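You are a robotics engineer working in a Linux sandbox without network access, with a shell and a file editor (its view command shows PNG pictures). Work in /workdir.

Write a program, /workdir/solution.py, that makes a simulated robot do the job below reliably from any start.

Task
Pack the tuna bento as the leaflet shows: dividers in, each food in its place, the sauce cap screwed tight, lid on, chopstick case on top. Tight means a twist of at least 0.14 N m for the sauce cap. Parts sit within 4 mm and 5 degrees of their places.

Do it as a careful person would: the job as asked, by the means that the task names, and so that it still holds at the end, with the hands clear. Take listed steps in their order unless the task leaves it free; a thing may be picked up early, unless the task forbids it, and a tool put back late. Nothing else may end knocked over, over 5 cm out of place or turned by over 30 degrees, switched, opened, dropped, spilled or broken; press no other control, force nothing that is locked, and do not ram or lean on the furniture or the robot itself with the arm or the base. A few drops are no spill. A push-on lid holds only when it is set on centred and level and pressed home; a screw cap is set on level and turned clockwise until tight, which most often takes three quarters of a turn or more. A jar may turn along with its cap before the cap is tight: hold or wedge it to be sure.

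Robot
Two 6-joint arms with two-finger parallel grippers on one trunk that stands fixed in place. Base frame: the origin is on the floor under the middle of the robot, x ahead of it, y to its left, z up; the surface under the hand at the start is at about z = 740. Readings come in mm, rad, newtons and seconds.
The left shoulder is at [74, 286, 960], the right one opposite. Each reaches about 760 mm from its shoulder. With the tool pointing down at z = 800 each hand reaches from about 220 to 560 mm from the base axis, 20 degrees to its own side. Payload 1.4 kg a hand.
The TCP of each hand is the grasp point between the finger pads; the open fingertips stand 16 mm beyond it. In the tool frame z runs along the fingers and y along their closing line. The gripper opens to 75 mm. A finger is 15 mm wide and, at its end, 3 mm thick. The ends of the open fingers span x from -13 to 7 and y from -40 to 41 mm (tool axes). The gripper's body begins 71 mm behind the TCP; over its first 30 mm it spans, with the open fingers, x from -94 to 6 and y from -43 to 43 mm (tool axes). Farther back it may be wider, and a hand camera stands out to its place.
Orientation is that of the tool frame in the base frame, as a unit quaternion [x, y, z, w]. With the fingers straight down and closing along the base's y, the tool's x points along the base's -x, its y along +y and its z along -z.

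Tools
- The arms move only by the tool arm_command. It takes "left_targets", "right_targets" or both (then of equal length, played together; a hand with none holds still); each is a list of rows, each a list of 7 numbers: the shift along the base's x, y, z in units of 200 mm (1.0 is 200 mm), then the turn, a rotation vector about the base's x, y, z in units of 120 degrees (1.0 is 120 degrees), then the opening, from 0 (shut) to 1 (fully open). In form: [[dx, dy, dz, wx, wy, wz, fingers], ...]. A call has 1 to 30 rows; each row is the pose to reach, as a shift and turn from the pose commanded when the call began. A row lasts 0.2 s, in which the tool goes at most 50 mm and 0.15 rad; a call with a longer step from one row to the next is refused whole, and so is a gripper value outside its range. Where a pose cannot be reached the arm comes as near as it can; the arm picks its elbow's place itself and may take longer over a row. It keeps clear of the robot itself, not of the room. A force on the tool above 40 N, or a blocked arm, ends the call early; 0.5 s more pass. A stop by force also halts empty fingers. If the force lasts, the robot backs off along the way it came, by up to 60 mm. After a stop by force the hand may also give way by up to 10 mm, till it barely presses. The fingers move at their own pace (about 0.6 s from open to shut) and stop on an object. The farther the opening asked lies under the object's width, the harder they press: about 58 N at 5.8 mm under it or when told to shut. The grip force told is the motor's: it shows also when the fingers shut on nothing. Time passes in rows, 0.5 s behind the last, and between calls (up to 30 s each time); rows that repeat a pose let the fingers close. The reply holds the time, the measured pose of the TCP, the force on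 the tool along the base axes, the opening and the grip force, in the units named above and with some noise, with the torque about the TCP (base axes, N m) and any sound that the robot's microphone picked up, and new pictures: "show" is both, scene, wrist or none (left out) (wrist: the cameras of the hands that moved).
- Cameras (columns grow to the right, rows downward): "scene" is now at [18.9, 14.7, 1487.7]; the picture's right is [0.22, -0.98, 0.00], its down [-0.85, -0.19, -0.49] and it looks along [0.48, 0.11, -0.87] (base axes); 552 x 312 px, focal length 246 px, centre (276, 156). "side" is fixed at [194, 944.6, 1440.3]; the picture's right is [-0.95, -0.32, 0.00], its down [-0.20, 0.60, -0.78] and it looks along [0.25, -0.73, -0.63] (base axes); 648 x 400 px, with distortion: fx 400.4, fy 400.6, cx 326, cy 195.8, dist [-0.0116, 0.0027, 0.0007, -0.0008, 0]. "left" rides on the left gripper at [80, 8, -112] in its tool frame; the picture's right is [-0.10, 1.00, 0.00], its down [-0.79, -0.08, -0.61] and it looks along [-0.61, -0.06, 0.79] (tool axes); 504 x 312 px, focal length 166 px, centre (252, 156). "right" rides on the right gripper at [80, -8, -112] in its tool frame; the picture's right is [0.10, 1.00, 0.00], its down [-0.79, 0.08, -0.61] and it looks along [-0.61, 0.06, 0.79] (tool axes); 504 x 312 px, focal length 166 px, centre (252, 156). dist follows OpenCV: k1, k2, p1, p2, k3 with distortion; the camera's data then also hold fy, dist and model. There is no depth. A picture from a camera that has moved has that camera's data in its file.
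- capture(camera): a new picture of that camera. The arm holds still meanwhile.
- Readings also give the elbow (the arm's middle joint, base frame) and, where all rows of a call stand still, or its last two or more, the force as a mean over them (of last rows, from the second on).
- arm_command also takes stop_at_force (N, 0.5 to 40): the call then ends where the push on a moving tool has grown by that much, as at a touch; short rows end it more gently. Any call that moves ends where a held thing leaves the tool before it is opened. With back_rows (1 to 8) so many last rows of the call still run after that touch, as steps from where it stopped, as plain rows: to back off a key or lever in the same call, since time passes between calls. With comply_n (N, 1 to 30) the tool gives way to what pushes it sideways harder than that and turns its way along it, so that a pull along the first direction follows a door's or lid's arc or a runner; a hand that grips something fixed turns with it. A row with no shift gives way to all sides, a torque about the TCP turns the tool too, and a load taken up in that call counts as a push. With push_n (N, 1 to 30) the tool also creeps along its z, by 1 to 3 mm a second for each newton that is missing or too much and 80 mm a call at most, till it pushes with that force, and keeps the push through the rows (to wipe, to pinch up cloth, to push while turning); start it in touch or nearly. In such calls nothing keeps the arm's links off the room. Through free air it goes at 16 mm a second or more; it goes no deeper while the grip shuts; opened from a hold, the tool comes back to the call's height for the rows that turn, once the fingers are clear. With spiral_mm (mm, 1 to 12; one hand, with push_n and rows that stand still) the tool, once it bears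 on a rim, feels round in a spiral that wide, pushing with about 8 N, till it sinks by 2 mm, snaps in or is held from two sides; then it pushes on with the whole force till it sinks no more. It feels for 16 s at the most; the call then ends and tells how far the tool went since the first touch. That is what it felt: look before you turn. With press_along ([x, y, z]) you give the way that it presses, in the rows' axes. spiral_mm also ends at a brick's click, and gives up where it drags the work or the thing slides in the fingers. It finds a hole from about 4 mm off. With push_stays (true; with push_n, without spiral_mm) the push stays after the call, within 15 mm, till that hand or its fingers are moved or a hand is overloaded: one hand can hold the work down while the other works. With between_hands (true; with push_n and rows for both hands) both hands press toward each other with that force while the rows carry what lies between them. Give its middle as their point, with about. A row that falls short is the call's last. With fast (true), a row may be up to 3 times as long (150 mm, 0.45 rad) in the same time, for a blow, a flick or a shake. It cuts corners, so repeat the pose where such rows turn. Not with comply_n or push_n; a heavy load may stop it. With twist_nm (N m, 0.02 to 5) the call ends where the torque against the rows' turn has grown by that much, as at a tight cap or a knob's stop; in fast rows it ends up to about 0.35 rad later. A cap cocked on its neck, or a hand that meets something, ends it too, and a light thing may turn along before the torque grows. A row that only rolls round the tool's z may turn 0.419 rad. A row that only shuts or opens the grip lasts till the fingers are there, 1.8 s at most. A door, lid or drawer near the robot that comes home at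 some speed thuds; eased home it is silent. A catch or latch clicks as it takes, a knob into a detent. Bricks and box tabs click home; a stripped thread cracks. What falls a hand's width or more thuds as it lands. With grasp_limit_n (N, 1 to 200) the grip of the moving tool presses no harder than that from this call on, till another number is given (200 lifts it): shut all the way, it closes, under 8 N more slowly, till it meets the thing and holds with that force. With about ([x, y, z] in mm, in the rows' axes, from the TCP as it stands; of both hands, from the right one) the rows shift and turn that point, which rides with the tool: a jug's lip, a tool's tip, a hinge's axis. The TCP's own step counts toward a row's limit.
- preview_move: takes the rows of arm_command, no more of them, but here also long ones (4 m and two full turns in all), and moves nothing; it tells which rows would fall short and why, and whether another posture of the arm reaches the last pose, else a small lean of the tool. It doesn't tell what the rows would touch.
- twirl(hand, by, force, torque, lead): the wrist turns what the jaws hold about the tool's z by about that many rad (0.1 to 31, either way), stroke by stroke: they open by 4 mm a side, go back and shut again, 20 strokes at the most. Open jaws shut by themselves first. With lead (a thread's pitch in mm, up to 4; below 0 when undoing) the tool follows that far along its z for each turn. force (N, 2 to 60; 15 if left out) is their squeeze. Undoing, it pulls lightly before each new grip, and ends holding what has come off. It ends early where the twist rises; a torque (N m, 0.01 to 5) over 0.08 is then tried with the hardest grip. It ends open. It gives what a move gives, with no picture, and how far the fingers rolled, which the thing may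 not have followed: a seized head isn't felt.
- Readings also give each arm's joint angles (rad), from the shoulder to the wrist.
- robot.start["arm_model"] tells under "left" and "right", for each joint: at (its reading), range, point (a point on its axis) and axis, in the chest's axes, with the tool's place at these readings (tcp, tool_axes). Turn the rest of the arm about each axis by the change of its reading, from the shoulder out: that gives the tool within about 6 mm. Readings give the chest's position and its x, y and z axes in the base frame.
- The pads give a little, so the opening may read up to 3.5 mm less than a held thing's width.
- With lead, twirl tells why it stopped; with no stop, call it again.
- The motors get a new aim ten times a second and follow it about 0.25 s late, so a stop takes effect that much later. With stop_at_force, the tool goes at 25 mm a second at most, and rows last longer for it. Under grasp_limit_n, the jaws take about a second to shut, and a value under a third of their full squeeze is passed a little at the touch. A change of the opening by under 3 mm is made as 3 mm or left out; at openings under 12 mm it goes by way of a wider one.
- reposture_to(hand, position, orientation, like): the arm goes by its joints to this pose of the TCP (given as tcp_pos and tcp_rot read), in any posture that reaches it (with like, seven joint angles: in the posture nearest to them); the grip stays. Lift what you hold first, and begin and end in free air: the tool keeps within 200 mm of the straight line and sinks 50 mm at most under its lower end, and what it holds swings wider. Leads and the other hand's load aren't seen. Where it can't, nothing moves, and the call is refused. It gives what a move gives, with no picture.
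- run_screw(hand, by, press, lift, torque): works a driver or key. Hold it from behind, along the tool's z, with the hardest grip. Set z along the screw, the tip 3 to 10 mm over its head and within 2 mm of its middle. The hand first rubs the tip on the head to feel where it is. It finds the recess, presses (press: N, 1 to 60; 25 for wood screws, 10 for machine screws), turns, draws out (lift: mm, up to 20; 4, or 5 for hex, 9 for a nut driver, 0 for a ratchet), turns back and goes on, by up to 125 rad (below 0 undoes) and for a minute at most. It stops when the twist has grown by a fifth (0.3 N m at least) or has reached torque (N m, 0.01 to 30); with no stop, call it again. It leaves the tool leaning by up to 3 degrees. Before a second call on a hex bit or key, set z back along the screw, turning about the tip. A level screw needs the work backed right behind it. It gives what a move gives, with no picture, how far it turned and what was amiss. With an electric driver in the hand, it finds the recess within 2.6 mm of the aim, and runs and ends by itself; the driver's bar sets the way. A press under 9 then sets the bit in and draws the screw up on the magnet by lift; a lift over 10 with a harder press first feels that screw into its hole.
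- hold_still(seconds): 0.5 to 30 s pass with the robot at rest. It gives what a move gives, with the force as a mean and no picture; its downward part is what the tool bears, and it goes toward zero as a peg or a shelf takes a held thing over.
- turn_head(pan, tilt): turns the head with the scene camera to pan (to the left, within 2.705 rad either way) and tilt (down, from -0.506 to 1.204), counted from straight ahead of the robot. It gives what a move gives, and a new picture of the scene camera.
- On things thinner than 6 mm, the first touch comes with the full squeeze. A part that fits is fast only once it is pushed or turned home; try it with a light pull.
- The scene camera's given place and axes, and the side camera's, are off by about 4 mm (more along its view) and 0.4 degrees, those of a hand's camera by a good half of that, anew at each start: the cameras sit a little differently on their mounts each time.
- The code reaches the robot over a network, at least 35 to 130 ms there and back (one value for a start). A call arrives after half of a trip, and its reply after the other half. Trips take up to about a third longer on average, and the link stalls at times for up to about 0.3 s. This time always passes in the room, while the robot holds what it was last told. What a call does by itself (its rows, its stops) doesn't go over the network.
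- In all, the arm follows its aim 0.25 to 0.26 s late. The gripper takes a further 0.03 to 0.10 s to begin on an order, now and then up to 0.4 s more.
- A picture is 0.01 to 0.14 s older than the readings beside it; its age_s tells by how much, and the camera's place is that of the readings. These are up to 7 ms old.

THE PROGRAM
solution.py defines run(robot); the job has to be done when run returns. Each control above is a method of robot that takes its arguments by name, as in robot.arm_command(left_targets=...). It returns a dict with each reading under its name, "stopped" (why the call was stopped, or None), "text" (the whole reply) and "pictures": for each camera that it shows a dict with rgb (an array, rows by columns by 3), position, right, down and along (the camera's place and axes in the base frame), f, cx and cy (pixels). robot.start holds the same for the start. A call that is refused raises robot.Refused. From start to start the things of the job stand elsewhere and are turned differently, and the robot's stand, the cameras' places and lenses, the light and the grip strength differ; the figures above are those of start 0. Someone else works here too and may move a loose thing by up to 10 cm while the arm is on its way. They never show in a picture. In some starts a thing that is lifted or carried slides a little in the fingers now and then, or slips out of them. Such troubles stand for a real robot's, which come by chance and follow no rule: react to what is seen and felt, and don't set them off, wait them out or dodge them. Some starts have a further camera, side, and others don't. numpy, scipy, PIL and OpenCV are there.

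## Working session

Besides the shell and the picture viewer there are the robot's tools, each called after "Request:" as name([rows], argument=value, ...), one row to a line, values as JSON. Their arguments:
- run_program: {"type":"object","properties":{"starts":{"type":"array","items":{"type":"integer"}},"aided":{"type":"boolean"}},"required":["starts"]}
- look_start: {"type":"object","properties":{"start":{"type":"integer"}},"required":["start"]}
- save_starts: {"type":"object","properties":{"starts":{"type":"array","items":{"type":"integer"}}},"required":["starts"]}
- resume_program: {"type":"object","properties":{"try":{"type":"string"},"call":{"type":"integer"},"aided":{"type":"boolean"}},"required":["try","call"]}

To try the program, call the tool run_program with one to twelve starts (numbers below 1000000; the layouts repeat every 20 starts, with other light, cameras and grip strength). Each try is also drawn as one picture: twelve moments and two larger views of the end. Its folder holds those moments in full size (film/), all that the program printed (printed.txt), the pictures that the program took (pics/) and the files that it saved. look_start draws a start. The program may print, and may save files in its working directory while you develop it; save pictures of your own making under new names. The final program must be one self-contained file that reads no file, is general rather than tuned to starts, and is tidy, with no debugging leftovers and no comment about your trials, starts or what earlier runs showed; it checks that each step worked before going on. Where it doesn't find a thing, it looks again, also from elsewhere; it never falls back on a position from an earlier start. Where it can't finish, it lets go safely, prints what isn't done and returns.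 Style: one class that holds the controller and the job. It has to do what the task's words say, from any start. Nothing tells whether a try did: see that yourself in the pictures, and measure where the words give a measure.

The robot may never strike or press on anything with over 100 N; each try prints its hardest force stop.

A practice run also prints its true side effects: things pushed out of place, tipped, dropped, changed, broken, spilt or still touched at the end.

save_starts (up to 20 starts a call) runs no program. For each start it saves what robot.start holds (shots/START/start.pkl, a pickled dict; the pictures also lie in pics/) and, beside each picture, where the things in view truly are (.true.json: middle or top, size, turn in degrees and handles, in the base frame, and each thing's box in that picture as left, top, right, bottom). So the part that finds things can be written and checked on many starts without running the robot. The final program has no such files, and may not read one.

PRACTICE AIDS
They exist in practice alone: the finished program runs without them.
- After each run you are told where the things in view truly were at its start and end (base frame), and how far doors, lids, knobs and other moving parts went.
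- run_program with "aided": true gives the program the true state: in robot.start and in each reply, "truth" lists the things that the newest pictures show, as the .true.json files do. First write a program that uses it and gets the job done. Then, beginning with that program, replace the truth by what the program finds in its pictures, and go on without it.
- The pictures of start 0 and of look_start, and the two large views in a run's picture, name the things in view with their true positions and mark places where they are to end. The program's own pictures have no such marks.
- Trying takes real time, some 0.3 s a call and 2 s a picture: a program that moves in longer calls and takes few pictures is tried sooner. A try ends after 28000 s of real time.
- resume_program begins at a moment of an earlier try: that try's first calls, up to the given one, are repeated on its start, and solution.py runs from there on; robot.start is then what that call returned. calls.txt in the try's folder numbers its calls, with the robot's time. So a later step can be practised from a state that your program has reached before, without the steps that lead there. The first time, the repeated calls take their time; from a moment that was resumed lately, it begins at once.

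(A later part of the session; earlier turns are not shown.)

```bash
cd /workdir && cat src/35_hands.py
```

```text
    def set_room(self, rack):
        """The board, the table, the leaflet and the wall, by the pose of the long divider's place in the rack."""
        rack = shift(*rack[:2, 3], BOARD_Z + 17) @ turn(2, yaw_of(rack))
        self.board = rack @ shift(57.6, 0, -22)
        self.floors = [(self.board, BOARD_HALF, 0), (shift(0, 0, TABLE_Z - 50), np.array([2e3, 2e3, 50]), 0)]
        self.fixtures = [(rack @ shift(x, y, -12), np.array([8.0, 7, 5]), 0)
                         for x, span in ((0, 70), (-38, 49), (-76, 49)) for y in (-span, span)]
        self.leaflet = (rack @ shift(278, 0, -27) @ turn(1, 28 * DEG) @ shift(10, 0, 165), np.array([10.0, 235, 140]), 0)
        self.fixtures += [self.leaflet, (rack @ shift(0, -800, 0), np.array([900.0, 100, 900]), 0),
                          (shift(0, 0, 700), np.array([165.0, 480, 195]), 0)]
        self.fixtures += [(shift(x, y, 900), np.array([radius, radius, height]), radius)
                          for x, y, radius, height in ((60, 300, 75.0, 140), (60, -300, 75.0, 140), (0, 0, 60.0, 700))]

    # ------------------------------------------------------------ choosing grips and spots

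    def crowding(self, tools, widths, thing):
        """How hard it is for the open hand to get to these poses round the thing, and the best openings for it."""
        slack, balls = np.array([[1.5], [4], [7], [10]]), hand_points(0)
        openings = np.minimum(widths + 2 * slack + np.zeros(len(tools)), 75)
        ways = backed(tools, np.array([0, 8, 20, 36])[:, None, None])
        gaps = (distances(carry(ways, opened(balls, openings)), self.solids([thing])) - balls[:, 3]).min(0)
        costs = 0.3 * (5 - gaps.min(-1)).clip(0) + 0.4 * (2.5 - gaps.min(-1)).clip(0) + 0.12 * (15 - gaps[..., -len(BODY_POINTS):].min(-1)).clip(0)
        costs = np.where(np.minimum.accumulate(gaps.min(-1)) > 0.5, costs + 0.08 * (10 - slack), np.inf)[1:]
        return costs.min(0), openings[1 + costs.argmin(0), np.arange(len(tools))]

    def rough_draws(self, hand, thing, anchors, figures):
        """Seeks grips that come at the thing askew, for where it lies at the end of the arm's reach."""
        low = np.array([-0.7, -0.42, -0.55, -1, 0] if thing.shape.small else [-0.7, 0, -0.26, 0, 0])
        high = np.array([1.25, 0.42, 0.55, 1, 1] if thing.shape.small else [0.9, 0, 0.26, 0, 0])
        rows, draws = self.rng.integers(len(anchors), size=4000), self.rng.uniform(low, high, (4000, 5))
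        pose, balls, solids = self.where(thing), hand_points(0, 30), self.solids([thing])
        for step in (0.12, 0.06, 0.03, 0.015, 0.01):
            poses, _, costs = grip_poses(anchors[rows], figures[rows], draws)
            tools = pose @ poses
            q = self.rough_joints(hand, tools)
            short = norm((forward(hand, inverse(hand, tools)) - tools)[:, :3, 3], axis=1)
            short += 25 * np.maximum(0.2 - joint_margin(q), 0.75 - q[:, 2]).clip(0)
            points = carry(tools, opened(balls, figures[rows, 0] + 14))
            costs = costs + 0.5 * short + 0.5 * (4 - (distances(points, solids) - balls[:, 3]).min(1)).clip(0)
            best = np.argsort(costs)[:100]
            rows, draws = np.tile(rows[best], 15), np.tile(draws[best], (15, 1))
            draws[100:] = (draws[100:] + step * (high - low) * self.rng.standard_normal((1400, 5))).clip(low, high)
        return rows[:300], draws[:300]

    def grips(self, hand, thing, rough):
        """The grips that this hand can take on the thing, about in the order of their cost."""
        if thing.holder in SIDE:
            if thing.holder == hand:
                yield SimpleNamespace(held=inv(thing.pose), width=self.arms[hand].width, least=0, cost=0)
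            return
        pose = self.where(thing)
        anchors, figures = handles(thing.kind, pose)
        rows, pitch = grid(np.arange(len(anchors)), PITCHES)
        draws = np.c_[pitch, np.zeros((len(rows), 4))]
        if rough:
            rows, draws = map(np.concatenate, zip((rows, draws), self.rough_draws(hand, thing, anchors, figures)))
        poses, held, least = grip_poses(anchors[rows], figures[rows], draws)
        least += self.awkwardness(hand, pose @ poses) + 2.5 * thing.ambiguous * (figures[rows, 0] > 40)
        least[np.isinf(self.awkwardness(hand, backed(pose @ poses, HOVER)))] = np.inf
        for failed in thing.shunned:
            least += 1.5 * (norm(untwist(inv(failed) @ pose @ poses) / [20, 20, 20, 0.5, 0.5, 0.5], axis=1) < 1)
        order = np.argsort(least)[:np.isfinite(least).sum()]
        for first in range(0, len(order), 50):
            some = order[first:first + 50]
            costs, openings = self.crowding(pose @ poses[some], figures[rows[some], 0] + 14 * abs(draws[some, 1]), thing)
            for k, cost, opening in zip(some, costs, openings):
                if np.isfinite(cost):
                    yield SimpleNamespace(pose=poses[k], held=held[k], width=figures[rows[k], 0], opening=opening,
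                                          least=least[k], cost=least[k] + cost)

    def plan(self, hand, thing, goals, rough=False, bound=np.inf):
        """The cheapest way to take the thing and set it down at one of the poses that goals(grip) offers."""
        best, worst = None, 50 if thing.holder == hand and not thing.shape.small else np.inf
        for grip in islice(self.grips(hand, thing, rough), 600):
            if grip.least >= bound:
                break
            poses, costs = goals(grip)
            tools = poses @ grip.held
            costs = costs + grip.cost + self.awkwardness(hand, tools)
            some = np.argsort(costs)[:min(8, (costs < bound).sum())]
            if len(some):
                costs = (costs[some] + self.crowding(tools[some], grip.width, thing)[0].clip(0, worst)
                         + 0.3 * self.awkwardness(hand, shift(z=HOVER) @ tools[some]))
                if costs.min() < bound:
                    bound = costs.min()
                    best = SimpleNamespace(hand=hand, grip=grip, goal=poses[some[costs.argmin()]], cost=bound)
        return best

    def seats(self, thing):
        """The goals that put the thing in its place in the box."""
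        poses = self.where(self.box) @ thing.place @ turn(2, np.arange(0, 2 * np.pi, thing.shape.period or np.pi / 12))
        free, rate = (0.3, 8) if thing.shape.period else (0.15, 20 if thing is self.cap else 8)
        return lambda grip: (poses, rate * max(tilt_of(grip.held @ FLIP) - free, 0))

    def stands(self, thing, up):
        """The goals that stand a small thing on the board for the left hand, with this axis of it upward."""
        spots = carry(self.board, np.c_[tuple(grid(np.arange(-138, 139, 12), np.arange(-410, 411, 12), [5]))])
        room = distances(spots + [0, 0, 6], self.solids([thing], floor=False))
        costs = (norm(spots[:, :2] - [60, 300], axis=1) - 400).clip(0) / 60 + (48 - room).clip(0) / 8
        costs += (55 - distances(spots, [(self.where(self.box), self.box.shape.half + 20, 0)])).clip(0) / 10
        costs = np.where(room > 32, costs, np.inf)
        if thing.holder != 'left':
            costs += (norm(spots[:, :2] - [60, -300], axis=1) - 440).clip(0) / 80
        chosen = []
        while len(chosen) < 14 and np.isfinite(costs.min()):
            chosen.append(np.r_[spots[costs.argmin()], costs.min()])
            costs[norm(spots - chosen[-1][:3], axis=1) < 35] = np.inf
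        x, y, z, costs = np.reshape(chosen, (-1, 4)).T[..., None]
        heading, pitch = grid(np.arange(18) * np.pi / 9, PITCHES)
        tools, corners = turn(2, heading) @ turn(1, pitch) @ FLIP, corner_points(thing.shape)

        def goals(grip):
            turns = tools @ inv(grip.held)
            turns[:, :3, 3] = 0
            lean = np.arccos((turns[:, 2, :3] @ up).clip(-1, 1))
            turns, lean = turns[lean < 0.42], lean[lean < 0.42]
            poses = shift(x, y, z - carry(turns, corners)[..., 2].min(1)) @ turns
            return poses.reshape(-1, 4, 4), (costs + 6 * lean).ravel()

        return goals

    def flat_poses(self, thing, ys):
        """Poses in which a large thing lies level with the board, about the left arm."""
        x, y, yaw = grid(np.arange(-175, 171, 15), ys, np.arange(12) * np.pi / 12)
        return self.board @ shift(x, y, 5 + thing.shape.half[2]) @ turn(2, yaw)

    def footprint(self, thing, poses):
        x, y, z = thing.shape.half
        return carry(poses, np.c_[tuple(grid(np.linspace(-x, x, 13), np.linspace(-y, y, int(y / 10) + 2), [7 - z]))])

    def sidings(self, thing, taken, gone=()):
        """Poses in which the lid or the case lies safely out of the way, and their costs.  taken holds further
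        things with the poses that they are to have; those that are gone don't count where they are now."""
        poses = self.flat_poses(thing, np.arange(-150, 640, 15))
        far = norm(poses[:, :2, 3] - [60, 300], axis=1)
        corners = carry(poses, corner_points(thing.shape, 999))
        local, beyond = carry(inv(self.board), corners), self.beyond_board(corners).max(1)
        on_table = (local[..., 1].min(1) > BOARD_HALF[1] + 8) & (local[..., 1].max(1) < 730)
        on_board = (beyond < -4) | (self.beyond_board(poses[:, :3, 3]) < -45)
        costs = (far - 450).clip(0) / 60 + 0.7 * (on_board & (beyond > 0))
        poses[on_table, 2, 3] += TABLE_Z - BOARD_Z
        keep = (on_table & (local[..., 0].min(1) > -178) | on_board) & (far < 620)
        solids = self.solids([thing, *gone], floor=False) + [(pose, other.shape.half, 0) for other, pose in taken]
        room = distances(self.footprint(thing, poses[keep]), solids).min(1)
        return poses[keep][room > 12], (costs[keep] + (30 - room).clip(0) / 12)[room > 12]

    def clearing(self, berth, things):
        """What it costs to get these things out of the way of a box at this pose, and where they would go."""
        cost, taken = 0, [(self.box, berth)]
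        for k, thing in enumerate(things):
            poses, costs = self.sidings(thing, taken, things[:k])
            if not len(poses):
                return np.inf, taken
            cost, taken = cost + costs.min(), taken + [(thing, poses[costs.argmin()])]
        return cost, taken

    def box_costs(self, poses):
        """How hard it would be for the left hand to fill a box at these poses."""
        u, v, heading = np.array([(u, v, heading) for v in (-43, 43) for u, heading in (
            (-99, 0), (-63, np.pi), (63, 0), (99, np.pi))]).T
        tools = poses[:, None, None] @ shift(u, v) @ turn(2, heading) @ turn(1, np.array([[0], [0.2], [-0.2]])) @ FLIP
        costs = self.awkwardness('left', tools) + [[0], [0.5], [0.5]]
        across = poses[:, None, None] @ shift([-40, 40], 0, 13) @ turn(2, np.array([[1], [-1]]) * np.pi / 2) @ FLIP
        costs = np.c_[costs.min(1), self.awkwardness('left', across).min(1)].clip(0, 8)
        return 2 * costs.mean(1) + costs.max(1)

    # ------------------------------------------------------------ taking and setting down

    def confirm(self, view, thing):
        """Observes the thing, allowing for a small shift if it isn't where it was."""
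        if self.observe(view, thing):
            return True
        before, size = self.cov.copy(), thing.shape.half.max()
        if thing.holder in SIDE:
            self.cov[np.ix_(thing.rows, thing.rows)] += 25 * self.arms[thing.holder].sliding
        else:
            flat = thing.shape.small or self.beyond_board(carry(self.where(thing), corner_points(thing.shape, 60))).max() < 0
            self.loosen(thing, 5, *(0, 0) if flat else (2, 2 / size), 4 / size)
        if self.observe(view, thing):
            return True
        self.cov = before
        return False

    def obscure(self, thing, hand):
        """A red divider doesn't show against the box's red lining, and the fingers hide too much of a food that they hold."""
        if thing.kind.endswith('divider'):
            return self.in_box(carry(self.where(thing), corner_points(thing.shape, 60))).any()
        return thing.holder == hand and thing.shape.small and thing.kind not in ('cap', 'closed pot')

    def look(self, hand, needed=(), others=()):
        """Takes a picture in which the needed things have to be seen; the others are observed if they show."""
        view = self.picture(hand)
        for thing in others:
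            if self.obscure(thing, hand):
                continue
            if thing.holder == hand or self.shown(view, thing) > 0.4:
                self.confirm(view, thing)
        for thing in needed:
            if not self.confirm(view, thing):
                thing.doubtful = True
                raise RuntimeError(f'the {thing.kind} is not where it was')
        return view

    def look_round(self, view, point, without):
        """Checks on the small things near this point."""
        for thing in self.known(without):
            if thing.shape.small and thing.holder not in SIDE and norm(self.where(thing)[:2, 3] - point[:2]) < 85:
                if self.shown(view, thing) > 0.85 and not self.confirm(view, thing) and thing.holder is None:
                    thing.doubtful = True

    def aim(self, hand, target, watch, tolerance=FINE, looks=3):
        """Brings the tool to target(), looking anew at the watched things after each move."""
        self.look(hand, others=watch)
        for _ in range(looks):
            if abs(self.miss(hand, target()) / tolerance).max() < 1.2:
                break
            self.settle(hand, target(), tolerance)
            self.look(hand, others=watch)

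    def reach(self, hand, tool, opening=None):
        self.use(hand)
        if not self.travel(hand, self.joints_for(hand, tool), opening):
            raise RuntimeError(f'the {hand} hand finds no free way')

    def approach(self, hand, tool, speed=50):
        if not self.slide(hand, tool, speed):
            raise RuntimeError(f'the {hand} hand was stopped on its way')

    def withdraw(self, hand, distance=HOVER):
        if not self.slide(hand, backed(self.tool(hand), distance)):
            self.slide(hand, backed(self.tool(hand), distance / 2) @ shift(z=-distance / 2))

    def fingers(self, hand, opening, **options):
        arm = self.arms[hand]
        if arm.command is None:
            self.regain_command(hand)
        self.play(hand, [arm.command] * 3, opening, **options)
        return arm.width

    def grasp(self, hand, thing, grip):
        """Closes on the thing; its pose is from now on kept in the tool's frame."""
        arm, askew = self.arms[hand], abs(untwist(inv(grip.pose) @ grip.held)[3:])
        width = self.fingers(hand, 0, grasp_limit_n=SQUEEZE.get(thing.kind, SOFT_SQUEEZE))
        give = 5 if thing.kind in SQUEEZE else 9
        if not max(grip.width - give, 0.8) < width < grip.width + 3.5 + 25 * askew.sum():
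            self.fingers(hand, grip.opening)
            thing.doubtful = True
            raise RuntimeError(f'the fingers did not close on the {thing.kind} as they should')
        slip = untwist(inv(self.tool(hand)) @ self.where(thing) @ grip.pose) * [1, 0, 1, 0, 1, 0]
        pose = twist(slip) @ inv(grip.held)
        lever = np.eye(6)
        lever[:3, 3:] = np.cross(pose[:3, 3], np.eye(3))
        lever = np.kron(np.eye(2), pose[:3, :3].T) @ lever
        size = max(thing.shape.half.max(), 25)
        wobble = np.array([0.5 / size + 0.005, 1.2 / size, 0.3 / size]) + 0.7 * askew
        cov, arm.sliding = (lever @ np.diag(np.square(spreads)) @ lever.T
                            for spreads in ([0.8, 0.4, 0.9, *wobble], [0.4, 0.1, 1.0, 0.002, 0.9 / size, 0.002]))
        for each in (cov, arm.sliding) * (not thing.shape.period):
            each[5], each[:, 5] = 0, 0
        self.assume(thing, self.tool(hand) @ pose, cov, hand)
        arm.hold = max(0.55 * grip.width if grip.width > 10 else 0, 0.7)
        if thing.ambiguous and grip.width < 40 and askew.sum() < 0.1:
            self.gauge(thing, width)

    def gauge(self, ball, width):
        """A rice ball that has rolled off the board onto its side looks the same, but is narrower between the pads."""
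        ball.ambiguous = False
        if width < 28.5:
            roll = turn(1, np.pi / 2)
            axes, arm = np.kron(np.eye(2), roll[:3, :3]), self.arms[ball.holder]
            self.assume(ball, self.where(ball) @ roll, axes.T @ self.cov[np.ix_(ball.rows, ball.rows)] @ axes, ball.holder)
            arm.sliding = axes.T @ arm.sliding @ axes

    def pick(self, thing, way):
        hand, grip = way.hand, way.grip
        if thing.holder == hand:
            return
        at = lambda up: backed(self.where(thing) @ grip.pose, up)
        by_box = thing is not self.box and distances(at(0)[:3, 3], [(self.where(self.box), self.box.shape.half, 0)]) < 59
        watch = [self.box] * bool(by_box) + [thing]
        self.reach(hand, at(HOVER), grip.opening)
        fresh, self.examined = self.examined is thing, None
        view = self.look(hand, [thing] * (not fresh), watch if fresh else watch[:-1])
        self.look_round(view, self.where(thing)[:3, 3], [thing])
        if np.isinf(self.crowding(at(0)[None], grip.width, thing)[0] + self.awkwardness(hand, at(0))):
            raise RuntimeError(f'the {thing.kind} has to be taken another way')
        thing.shunned.append(at(0))
        top = carry(self.where(thing), corner_points(thing.shape))[:, 2].max()
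        near = min(top + 7 - (at(0) @ [0, 0, 16, 1])[2], HOVER - 10)
        self.approach(hand, at(near))
        self.aim(hand, lambda: at(near), watch, FINE * max(1, (grip.opening - grip.width) / 9))
        self.approach(hand, at(0), 40)
        self.aim(hand, lambda: at(0), watch, FINE * 1.3, 1)
        if norm(self.miss(hand, at(0))[:3]) > 6:
            thing.doubtful = True
            raise RuntimeError(f'the fingers do not get round the {thing.kind}')
        thing.origin = self.where(thing)
        self.grasp(hand, thing, grip)
        thing.shunned, thing.seated = [], False
        self.withdraw(hand, HOVER + 25 * (thing is self.box))
        self.arms[hand].lifted = self.tool(hand)
        if not self.obscure(thing, hand):
            self.look_at_load(hand)

    def look_at_load(self, hand, needed=()):
        """Things may slide in the fingers on the way: sees anew how the held one lies."""
        thing = self.held(hand)
        self.cov[np.ix_(thing.rows, thing.rows)] += self.arms[hand].sliding
        return self.look(hand, needed, [thing])

    def over(self, hand, goal, holder, up):
        """The tool's pose that holds its load this far over a goal, given in the holder's frame."""
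        return self.frame(holder) @ shift(z=up) @ goal @ inv(self.held(hand).pose)

    def release(self, hand, goal, holder, sideways):
        """Lets go of the load, which is taken to come to rest level at about the goal, and draws back."""
        thing, arm = self.held(hand), self.arms[hand]
        cost, opening = self.crowding(self.tool(hand)[None] @ shift(z=-2), arm.width, thing)
        goal, size = self.frame(holder) @ goal, thing.shape.half.max()
        level, height = levelled(thing.shape, goal)
        pose = shift(*self.where(thing)[:2, 3], carry(goal, corner_points(thing.shape))[:, 2].min() + height)
        pose = pose @ turn(2, yaw_of(self.where(thing) @ inv(goal))) @ shift(*-level[:3, 3]) @ level
        self.assume(thing, pose, self.spread(thing, pose, sideways, 0.5, min(0.6 / size, 0.01), sideways / size), holder)
        thing.tumbled = True
        if holder == 'box':
            self.loosen(self.box, 0.5, 0, 0, 0.004)
        self.fingers(hand, opening[0] if np.isfinite(cost[0]) else arm.width + 7)
        self.withdraw(hand)

    def set_down(self, hand, goal):
        """Sets the load down on the board or the table."""
        thing = self.held(hand)
        self.reach(hand, self.over(hand, goal, None, HOVER + 25 * (thing is self.box)))
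        self.take_bearings(self.look_at_load(hand))
        if thing is self.box:
            goal = shift(*0.7 * (goal - self.where(thing))[:2, 3]) @ goal
        self.approach(hand, self.over(hand, goal, None, 8))
        if thing is not self.box:
            self.settle(hand, self.over(hand, goal, None, 8), FINE * [3, 3, 1.3, 3, 3, 3])
        self.approach(hand, self.over(hand, goal, None, -3 * (thing is self.box)), 25)
        self.release(hand, goal, None, 4)
        if not thing.shape.small:
            pose = self.where(thing)
            self.assume(thing, *self.resting(thing, pose, thing.shape.half[2])[0])
        thing.doubtful = not self.confirm(self.picture(hand), thing)
```

```bash
cd /workdir && head -230 src/40_job.py
```

```text
    # ------------------------------------------------------------ putting things in their places

    def sits(self, thing):
        """Whether the thing is seen in its place; one that was found there before is judged a little more mildly."""
        if thing.holder != 'box' or thing.doubtful:
            return False
        off, (shifted, angle) = inv(thing.place) @ thing.pose, (3.4, 4.4) if thing.seated else (2.7, 3.5)
        turned = abs(wrap(yaw_of(off), thing.shape.period)) if thing.shape.period else 0
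        thing.seated = norm(off[:2, 3]) < shifted and abs(off[2, 3]) < 3 and max(tilt_of(off), turned) < angle * DEG
        return thing.seated

    def overhead(self, thing):
        """The tool's pose that has the camera straight over the thing and shows most of the box beside the fingers."""
        heading, pitch, height = grid(np.arange(24) * np.pi / 12, [0.15, 0.35], [222, 250])
        tools = (shift(*self.where(thing)[:2, 3], BOARD_Z + height + 20 * (thing is self.case)) @ turn(2, heading) @ turn(1, pitch) @ FLIP
                 @ shift(*-CAMERA_MOUNT['left'][:3, 3]))
        rim = carry(self.where(self.box), corner_points(self.box.shape, 20))
        shows = in_sight('left', tools, rim[rim[:, 2] > BOARD_Z + 30]).mean(1)
        way = abs(self.rough_joints('left', tools) - self.arms['left'].q) @ [1, 1, 1, 1, 1, 0.3]
        costs = self.awkwardness('left', tools) + 0.4 * way - 3 * shows
        return tools[np.argmin(costs + (15 - self.clearance(tools, self.bulk('left', 75))).clip(0))]

    def inspect(self, things):
        """Looks straight down on each of these things in the box, and with that on their neighbours."""
        while things:
            self.reach('left', self.overhead(things[0]), 75)
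            view = self.look('left', [self.box])
            near = things[:1] + [thing for thing in self.known(things[:1]) if thing.shape.small and thing.holder == 'box'
                                 and norm((self.where(thing) - self.where(things[0]))[:2, 3]) < 75 and self.shown(view, thing) > 0.9]
            for thing in near:
                self.loosen(thing, 1.5, 0.3, 0.01, 1 / thing.shape.half.max())
                thing.doubtful = not self.confirm(view, thing)
            things = [thing for thing in things if thing not in near]

    def leeway(self, thing, goal, reach, heights):
        """The goal, shifted along the box by up to this much to where the thing has most room on its way down."""
        steps = np.linspace(-reach, reach, 17)
        poses = self.where(self.box) @ shift(steps, 0, np.array(heights)[:, None]) @ goal
        room = distances(carry(poses, corner_points(thing.shape)), self.solids([thing], floor=False)).min((0, 2))
        return shift(steps[np.argmax(np.minimum(room, 9) - 0.1 * abs(steps))]) @ goal

    def come_over(self, thing, goal, up, tolerance=FINE):
        """Brings the load to this height over its goal in the box, and aims it there."""
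        self.reach('left', self.over('left', goal, 'box', max(up + 10, 62)))
        view = self.look_at_load('left', [self.box])
        self.look_round(view, (self.where(self.box) @ goal)[:3, 3], [thing])
        self.approach('left', self.over('left', goal, 'box', up))
        self.aim('left', lambda: self.over('left', goal, 'box', up), [self.box, thing], tolerance)

    def lay_in(self, thing, goal):
        """Sets a food, a cup or the pot on the floor of the box."""
        self.come_over(thing, self.leeway(thing, goal, 8, [8, 25, 42]), 40, FINE * [1, 1, 2, 1.5, 1.5, 1])
        self.approach('left', self.over('left', self.leeway(thing, goal, 8, [8, 25]), 'box', 9), 35)
        goal = self.leeway(thing, goal, 0.8, [8])
        self.look('left', others=[self.box])
        low = lambda: self.over('left', goal, 'box', 2.5)
        self.approach('left', low(), 20)
        self.aim('left', low, [self.box], FINE * [0.9, 0.9, 1.5, 1.3, 1.3, 1])
        if norm(self.miss('left', low())[:3]) > 5:
            raise RuntimeError(f'the {thing.kind} does not get down to its place')
        self.release('left', goal, 'box', 2)
        self.inspect([thing])

    def offsets(self, thing, goal):
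        """How far each corner of the load is from where it would be at the goal, along the goal's axes."""
        self.look_at_load('left', [self.box])
        corners = corner_points(thing.shape)
        return carry(inv(self.where(self.box) @ goal) @ self.where(thing), corners) - corners

    def work_in(self, thing, goal, heights, slop):
        """Lowers a close fit through these heights over its goal, and feels for the way in if it catches on an edge."""
        for up in heights:
            self.approach('left', self.over('left', goal, 'box', up), 25)
            if self.offsets(thing, goal)[:, 2].max() > max(up, 0) + slop:
                self.play('left', [self.arms['left'].command] * 3, push_n=10, spiral_mm=4, press_along=[0, 0, -1])
                self.loosen(self.box, 1.5, 0, 0, 0.015)
                if self.offsets(thing, goal)[:, 2].max() > slop:
                    raise RuntimeError(f'the {thing.kind} does not go in')
                return

    def slot_in(self, divider, goal):
        if self.obscure(divider, 'left'):
            self.reach('left', self.arms['left'].lifted)
            self.look_at_load('left')
        self.come_over(divider, goal, 52)
        self.approach('left', self.over('left', goal, 'box', 38), 25)
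        self.aim('left', lambda: self.over('left', goal, 'box', 38), [self.box], FINE * [0.8, 0.6, 1, 1, 0.6, 0.4])
        self.work_in(divider, goal, (24, 8, -6), 5)
        self.approach('left', self.over('left', goal, 'box', 0), 25)
        if abs(self.offsets(divider, goal)[:, 1]).max() > 4.5:
            raise RuntimeError(f'the {divider.kind} stands beside its slot')
        self.release('left', goal, 'box', 1)
        self.assume(divider, self.where(self.box) @ goal, np.diag(FINE**2) / 4, 'box')

    def press_on(self, lid, goal):
        """The lid hides the rim and fits closely: one corner is hooked in first and draws the box into line."""
        corner, hinge = np.array([118.6, 83.1, -5]), unit(np.array([-118.6, 83.1, 0]))

        def hooked(tilt, along, up):
            pose = goal @ shift(*corner + [along, along, 0]) @ twist(np.r_[0, 0, 0, tilt * hinge]) @ shift(*-corner)
            return self.over('left', pose, 'box', up)

        self.reach('left', self.over('left', goal @ shift(-80 * np.sign(lid.pose[0, 0])), 'box', 62))
        self.look_at_load('left', [self.box])
        self.come_over(lid, goal, 55, FINE * 2)
        self.approach('left', hooked(0.07, -3, 14))
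        self.settle('left', hooked(0.07, -3, 14), FINE * [0.8, 0.8, 1, 0.5, 0.4, 0.4])
        for step in ((0.07, -3, -1), (0.07, 4, -1), (0, 4, -2), (0, 0, -6)):
            self.approach('left', hooked(*step), 15)
        self.play('left', [self.arms['left'].command] * 25, push_n=28, press_along=[0, 0, -1])
        self.regain_command('left')
        if (inv(self.where(self.box) @ goal) @ self.where(lid))[2, 3] > 2.5:
            raise RuntimeError('the lid does not go home')
        self.release('left', goal, 'box', 1)
        for thing in self.things:
            if thing.holder == 'box':
                thing.pose, thing.holder = None, None
        self.box.kind, self.box.shape, self.packed = 'closed box', SHAPES['closed box'], []
        self.loosen(self.box, 3, 0, 0, 0.02)
        self.look('left', [self.box])

    def lay_on(self, case, goal):
        """One long edge of the case goes in between the rails first, and leans on one of them while the rest follows."""
        def rolled(angle, aside, up):
            pose = goal @ shift(0, side * (11 + aside), -9) @ turn(0, -side * angle) @ shift(0, -side * 11, 9)
            return self.over('left', pose, 'box', up)

        side = np.sign((inv(self.where(self.box) @ goal) @ [60, 300, 960, 1])[1])
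        self.come_over(case, goal, 26, FINE * 2)
        self.approach('left', rolled(0.25, -3.5, 17), 30)
        self.aim('left', lambda: rolled(0.25, -3.5, 17), [self.box], FINE * [1, 1.2, 1.2, 1.5, 0.7, 0.7], 2)
        for step in ((0.25, -3.5, 6.5), (0.25, 3, 6.5), (0, 3, 5), (0, 0, 1)):
            self.approach('left', rolled(*step), 15)
        if self.offsets(case, goal)[:, 2].mean() > 6:
            raise RuntimeError('the case does not go in between the rails')
        self.release('left', goal, 'box', 1.5)
        self.inspect([case])

    # ------------------------------------------------------------ the sauce cap

    def stroke(self, goal):
        """The cap's poses, clockwise, through the longest turn that the wrist can make at this goal."""
        goals = shift(*goal[:3, 3]) @ turn(2, np.arange(0, 2 * np.pi, 0.1))
        tools = self.over('left', goals, 'box', 0)
        easy = self.awkwardness('left', tools) < 1.2
        return goals[easy][np.argsort(-inverse('left', tools[easy])[:, 5])]

    def screw_on(self, cap, goal):
        """Turns the cap down on its thread, pressing so that the pot doesn't turn along too soon."""
        arm, turned = self.arms['left'], 0
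        self.come_over(cap, self.stroke(goal)[0], 20)
        arc = self.stroke(shift(z=19.3) @ self.pot.pose)
        self.aim('left', lambda: self.over('left', arc[0], 'box', 5), [self.box, cap])
        while True:
            press = -30 if turned else -15
            self.approach('left', self.over('left', arc[0], 'box', press), 40)
            self.follow('left', self.joints_for('left', self.over('left', arc, 'box', press)))
            self.approach('left', self.over('left', arc[-1], 'box', -3))
            turned += 0.1 * len(arc)
            if turned > 8.5:
                break
            self.look_at_load('left', [self.box])
            arc = self.stroke(shift(*(inv(self.where(self.box)) @ self.where(cap))[:2, 3], arc[0, 2, 3]))
            hold, arm.hold = arm.hold, 0
            self.fingers('left', 49)
            self.follow('left', self.joints_for('left', self.over('left', arc[::-1], 'box', 14)))
            self.approach('left', self.over('left', arc[0], 'box', -2))
            self.settle('left', self.over('left', arc[0], 'box', -2), FINE * [1, 1, 1.5, 1, 1, 5])
            arm.hold = hold
            self.fingers('left', 0)
        self.release('left', shift(z=-4) @ arc[-1], 'box', 2)

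    def reshape_pot(self, kind):
        """The pot counts as one thing with its cap while that is on it."""
        pot = self.pot
        rise = shift(z=SHAPES[kind].half[2] - pot.shape.half[2])
        pot.kind, pot.shape, pot.pose, pot.place = kind, SHAPES[kind], pot.pose @ rise, pot.place @ rise

    def close_pot(self):
        """Fetches the cap and turns it onto the pot's thread."""
        cap, pot = self.cap, self.pot
        cap.place = shift(z=19.3) @ pot.pose
        if self.fetch(cap) is not None:
            self.screw_on(cap, cap.place)
            self.look('left', [self.box, cap])
            pose, cap.pose, cap.holder = self.where(cap), None, None
            self.reshape_pot('closed pot')
            pose = shift(*pose[:2, 3], self.where(pot)[2, 3])
            self.assume(pot, pose, self.spread(pot, pose, 1, 1, 0.02, 0), 'box')

    def cap_came_off(self):
        cap, pot = self.cap, self.pot
        self.assume(cap, self.where(pot) @ shift(z=12), self.cov[np.ix_(pot.rows, pot.rows)], 'left')
        self.reshape_pot('pot')
        self.assume(pot, self.where(self.box) @ pot.place, np.diag(FINE**2), 'box')
        pot.doubtful = True
        raise RuntimeError('the cap had not caught the thread')

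    def seal_pot(self):
        """One step towards having the pot in its place with the cap tight; True once it is so."""
        if self.pot.kind == 'closed pot' and not self.tight:
            self.tight = self.tighten()
        elif self.fill() and not self.tight:
            self.close_pot()
        return self.tight and all(map(self.sits, self.packed))

    def tighten(self):
        """Lifts the pot by its cap; the right hand holds it while the left one twists.  True once the cap is tight."""
        pot, showing = self.pot, forward('left', SHOWING)
        if self.fetch(pot) is None:
            return False
        self.reach('left', showing)
        self.look_at_load('left')
        axis = shift(z=-7) @ twist(np.r_[0, 0, 0, untwist(inv(pot.pose))[3:]])
        body = self.where(pot) @ axis
        grip = lambda back: self.where(pot) @ axis @ turn(2, -0.9) @ turn(1, -np.pi / 2) @ shift(2.5, 0, -8 - back)
        turned = lambda angle: body @ turn(2, angle) @ inv(axis) @ inv(pot.pose)
        self.approach('left', turned(-0.8))
        self.travel('right', self.joints_for('right', grip(130)), 62)
        try:
            for back in (60, 30, 0):
                self.approach('right', grip(back))
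                self.aim('right', lambda: grip(back), [pot], FINE * (1.3 + back / 30), 2)
            return self.twist_tight(turned)
        finally:
            self.fingers('right', 62)
            self.slide('right', self.tool('right') @ shift(z=-130), 90)

    def twist_tight(self, turned):
        stops = 0
```

```bash
cd /workdir && tail -n +231 src/40_job.py; cat src/90_run.py
```

```text
        for _ in range(14):
            width = self.fingers('right', 0, grasp_limit_n=30)
            if width < 5:
                self.cap_came_off()
            if not 30 < width < 37.5:
                raise RuntimeError('the right hand does not find the pot under the cap')
            start = untwist(inv(turned(0)) @ self.tool('left'))[5]
            path = self.joints_for('left', turned(np.arange(start + 0.02, 0.1, 0.02)[:28]))
            stopped = not self.follow('left', path, twist_nm=TIGHT)
            now = untwist(inv(turned(0)) @ self.tool('left'))[5]
            stops = stops + 1 if stopped and (not stops or now - start < 0.2) else int(stopped)
            if stops == 2:
                return True
            if now > -0.3:
                self.fingers('right', 50)
                self.approach('left', turned(-0.8))
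        return False

    # ------------------------------------------------------------ getting things within reach

    def stand(self, thing):
        """Moves a small thing to the board near the left hand: upright if that can be done, else half way there or
        as it lies.  Returns whether a hand could take it."""
        upward = lambda: resting_frame(thing.shape, self.where(thing))[:3, 2]
        aims = [(np.eye(3)[2], False, 0)] + [(np.eye(3)[0], False, 0)] * bool(upward()[2] < -0.5)
        best, bound = None, 22
        for up, rough, extra in aims + [(upward(), True, 1 if upward()[2] > 0.5 else 6)]:
            goals = self.stands(thing, up)
            for hand in SIDE if bound > 4 or not rough else ():
                way = self.plan(hand, thing, goals, rough, bound - extra)
                if way is not None:
                    best, bound = (way, up), way.cost + extra
        if best is not None:
            way, up = best
            self.pick(thing, way)
            ways = [self.plan(way.hand, thing, self.stands(thing, each)) for each in (up, upward())]
            self.set_down(way.hand, (ways[0] or ways[1] or way).goal)
        return best is not None

    def stage(self, thing):
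        """Brings a small thing within easy reach, or else a neighbour that is in the hand's way."""
        apart = lambda other: norm((self.where(other) - self.where(thing))[:3, 3])
        loose = [other for other in self.known([thing]) if other.shape.small and not other.seated and apart(other) < 80]
        if not any(self.stand(each) for each in [thing] + sorted(loose, key=apart)):
            thing.doubtful = thing.holder not in SIDE
            raise RuntimeError(f'no hand can take the {thing.kind}')

    def unload(self, hand):
        """Puts down what the hand holds: a small thing on the board, a large one where it was taken."""
        thing = self.held(hand)
        if thing is not None and not (thing.shape.small and self.stand(thing)):
            self.set_down(hand, thing.origin)

    def shove(self, thing, poses, costs):
        """Carries a large thing to one of these poses."""
        def goals(_):
            return np.r_[poses, poses @ turn(2, np.pi)], np.r_[costs, costs]

        way = self.plan('left', thing, goals, True)
        if way is None:
            thing.doubtful = thing.holder not in SIDE
            raise RuntimeError(f'the {thing.kind} cannot be moved')
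        self.pick(thing, way)
        self.set_down('left', (self.plan('left', thing, goals) or way).goal)

    def place_box(self):
        """One step towards having the box where the left hand reaches all of it; True once it is there."""
        self.unload('left')
        self.clear_doubts([self.box, self.lid, self.case])
        poses = self.flat_poses(self.box, np.arange(-150, 360, 15))
        poses = np.r_[[self.where(self.box)], poses[norm(poses[:, :2, 3] - [60, 300], axis=1) < 490]]
        points, movable = self.footprint(self.box, poses), [self.lid, self.case]
        room = distances(points, self.solids([self.box] + movable, floor=False)).min(1)
        in_way = np.array([distances(points, [(self.where(thing), thing.shape.half, 0)]).min(1) < 10 for thing in movable])
        costs = self.box_costs(poses) + (self.beyond_board(points).max(1) + 5).clip(0) / 12
        costs[0], in_way[:, 0] = costs[0] - 1.2, False
        costs[1:] += (np.where(room > 22, (35 - room).clip(0) / 15, np.inf) + [1.0, 0.6] @ in_way)[1:]
        options = []
        for k in np.argsort(costs)[:25]:
            if all(costs[k] < option[0] for option in options):
                extra, taken = self.clearing(poses[k], [thing for thing, hit in zip(movable, in_way[:, k]) if hit])
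                options.append((costs[k] + 0.4 * extra, k, taken))
        _, best, taken = min(options, key=lambda option: option[0])
        if len(taken) > 1:
            thing, _ = taken.pop(1)
            self.shove(thing, *self.sidings(thing, taken))
        elif best:
            good = (costs < costs[best] + 0.5) & ~in_way.any(0) & (np.arange(len(poses)) > 0)
            self.shove(self.box, poses[good], 3 * (costs[good] - costs[best]))
        return not best

    def face_fan(self):
        """Turns the box's frame so that its front is the wall with the gold fan."""
        x, z = grid(np.r_[-12:13:4, -60:-39:4, 40:61:4], np.arange(-2, 11, 3))
        towards = np.sign((inv(self.box.pose) @ [60, 300, 0, 1])[1])
        points = carry(self.box.pose, np.c_[x, np.full(len(x), 88.5 * towards), z])
        tools, shows = self.outlooks('left', points, (810, 930), 30000)
        eyes = (tools @ CAMERA_MOUNT['left'])[:, :3, 3]
        rays = eyes - points.mean(0)
        worth = shows.all(1) * towards * (rays @ self.box.pose[:3, 1]) / norm(rays, axis=1)**2
        for k in np.argsort(-worth)[:min(60, (worth > 0).sum())]:
            clear = self.clearance(tools[k], self.bulk('left', 75)) > 20
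            if clear and not hidden(eyes[k], points, self.blocks(without=[self.box])).any():
                self.reach('left', tools[k], 75)
                view = self.look('left', [self.box])
                pixels = project(view, carry(inv(self.camera(view)), points))
                if look_up(view, pixels)[1].mean() > 0.9:
                    gold = cv2.remap(view.colour, *pixels.T[:, None].astype(np.float32), cv2.INTER_LINEAR)[0, :, 1]
                    fan = np.median(gold[abs(x) < 20]) - np.median(gold[abs(x) > 20]) > 25
                    self.front = turn(2, np.pi * (fan == (towards > 0)))
                    return True
        return False

    # ------------------------------------------------------------ the job

    def clear_doubts(self, needed):
        for thing in needed:
            self.locate(thing)
        for thing in self.known():
            if thing.doubtful:
                with suppress(RuntimeError):
                    self.locate(thing, far=False)

    def fetch(self, thing):
        """Takes the thing with the left hand, fit for its place; or else brings it nearer and returns None."""
        for hand in SIDE:
            if self.held(hand) is not thing:
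                self.unload(hand)
        self.clear_doubts([self.box, thing])
        way = self.plan('left', thing, self.seats(thing), not thing.shape.small, 5 if thing.shape.small else np.inf)
        if way is not None and not thing.ambiguous:
            self.pick(thing, way)
            return inv(self.where(self.box)) @ (self.plan('left', thing, self.seats(thing)) or way).goal
        if thing.shape.small:
            return self.stage(thing)
        return self.shove(thing, *self.sidings(thing, []))

    def fill(self):
        """One step for the first of the things packed so far that isn't in its place; True once they all are."""
        self.clear_doubts([self.box] + self.packed)
        thing = next((thing for thing in self.packed if not self.sits(thing)), None)
        goal = thing and self.fetch(thing)
        if goal is not None:
            fit = {'long divider': self.slot_in, 'short divider': self.slot_in, 'lid': self.press_on, 'case': self.lay_on}
            fit.get(thing.kind, self.lay_in)(thing, goal)
        return all(map(self.sits, self.packed))

    def attempt(self, name, step, *arguments):
        """Repeats a step until it reports success, backing off after each setback."""
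        for _ in range(10):
            try:
                if step(*arguments):
                    return
            except RuntimeError as setback:
                print(f'{name}: {setback}')
                self.back_off()
        raise RuntimeError(f'{name} did not succeed')

    def back_off(self):
        for hand in SIDE:
            if self.tool(hand)[2, 3] < BOARD_Z + 85:
                with suppress(RuntimeError):
                    self.withdraw(hand)

    def pack(self, kind):
        """Puts all things of a kind in their places, the nearest first."""
        for x, y, yaw in PLACES[kind]:
            free = [thing for thing in self.things if thing.kind == kind and thing.place is None]
            thing = max(free, key=lambda thing: -1e3 if thing.pose is None else self.where(thing)[1, 3] - self.where(thing)[0, 3])
            z = LID_Z if thing is self.lid else self.box_level() - BOARD_Z - 27.5 + thing.shape.half[2]
            thing.place = self.front @ shift(x, y, z) @ turn(2, yaw * DEG)
            self.packed.append(thing)
            self.attempt(f'placing the {kind}', self.fill)

    def check_over(self):
        self.inspect([thing for thing in self.packed if thing.shape.small and self.sits(thing)])
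        return self.fill()

    def steps(self):
        """The leaflet's steps, each with what it achieves."""
        def packing(*kinds):
            return lambda: [self.pack(kind) for kind in kinds]

        return [('finding the things', self.survey),
                ('setting the box ready', lambda: self.attempt('moving the box', self.place_box)),
                ('fitting the dividers', packing('long divider', 'short divider')),
                ('finding the front of the box', lambda: self.attempt('looking for the fan', self.face_fan)),
                ('filling the back row', packing('tuna', 'omelette', 'rice ball')),
                ('filling the front row', packing('ginger cup', 'bean cup', 'roll', 'pot')),
                ('screwing the cap tight', lambda: self.attempt('sealing the pot', self.seal_pot)),
                ('checking the filling', lambda: self.attempt('checking the filling', self.check_over)),
                ('pressing the lid on', packing('lid')),
                ('laying the chopstick case on top', packing('case'))]

    def clear_hands(self):
        """Puts down whatever is held and takes both hands away from the work."""
        for hand in SIDE:
            with suppress(RuntimeError, self.robot.Refused):
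                self.unload(hand)
            with suppress(RuntimeError, self.robot.Refused):
                self.back_off()
                self.travel(hand, PARKED[hand], 75)

    def work(self):
        steps = self.steps()
        try:
            while steps:
                steps[0][1]()
                steps.pop(0)
            print('The bento is packed.')
        except Exception as trouble:
            print(f'Giving up: {trouble}. Not done: ' + '; '.join(name for name, _ in steps) + '.')
        self.clear_hands()


def run(robot):
    BentoPacker(robot).work()
```

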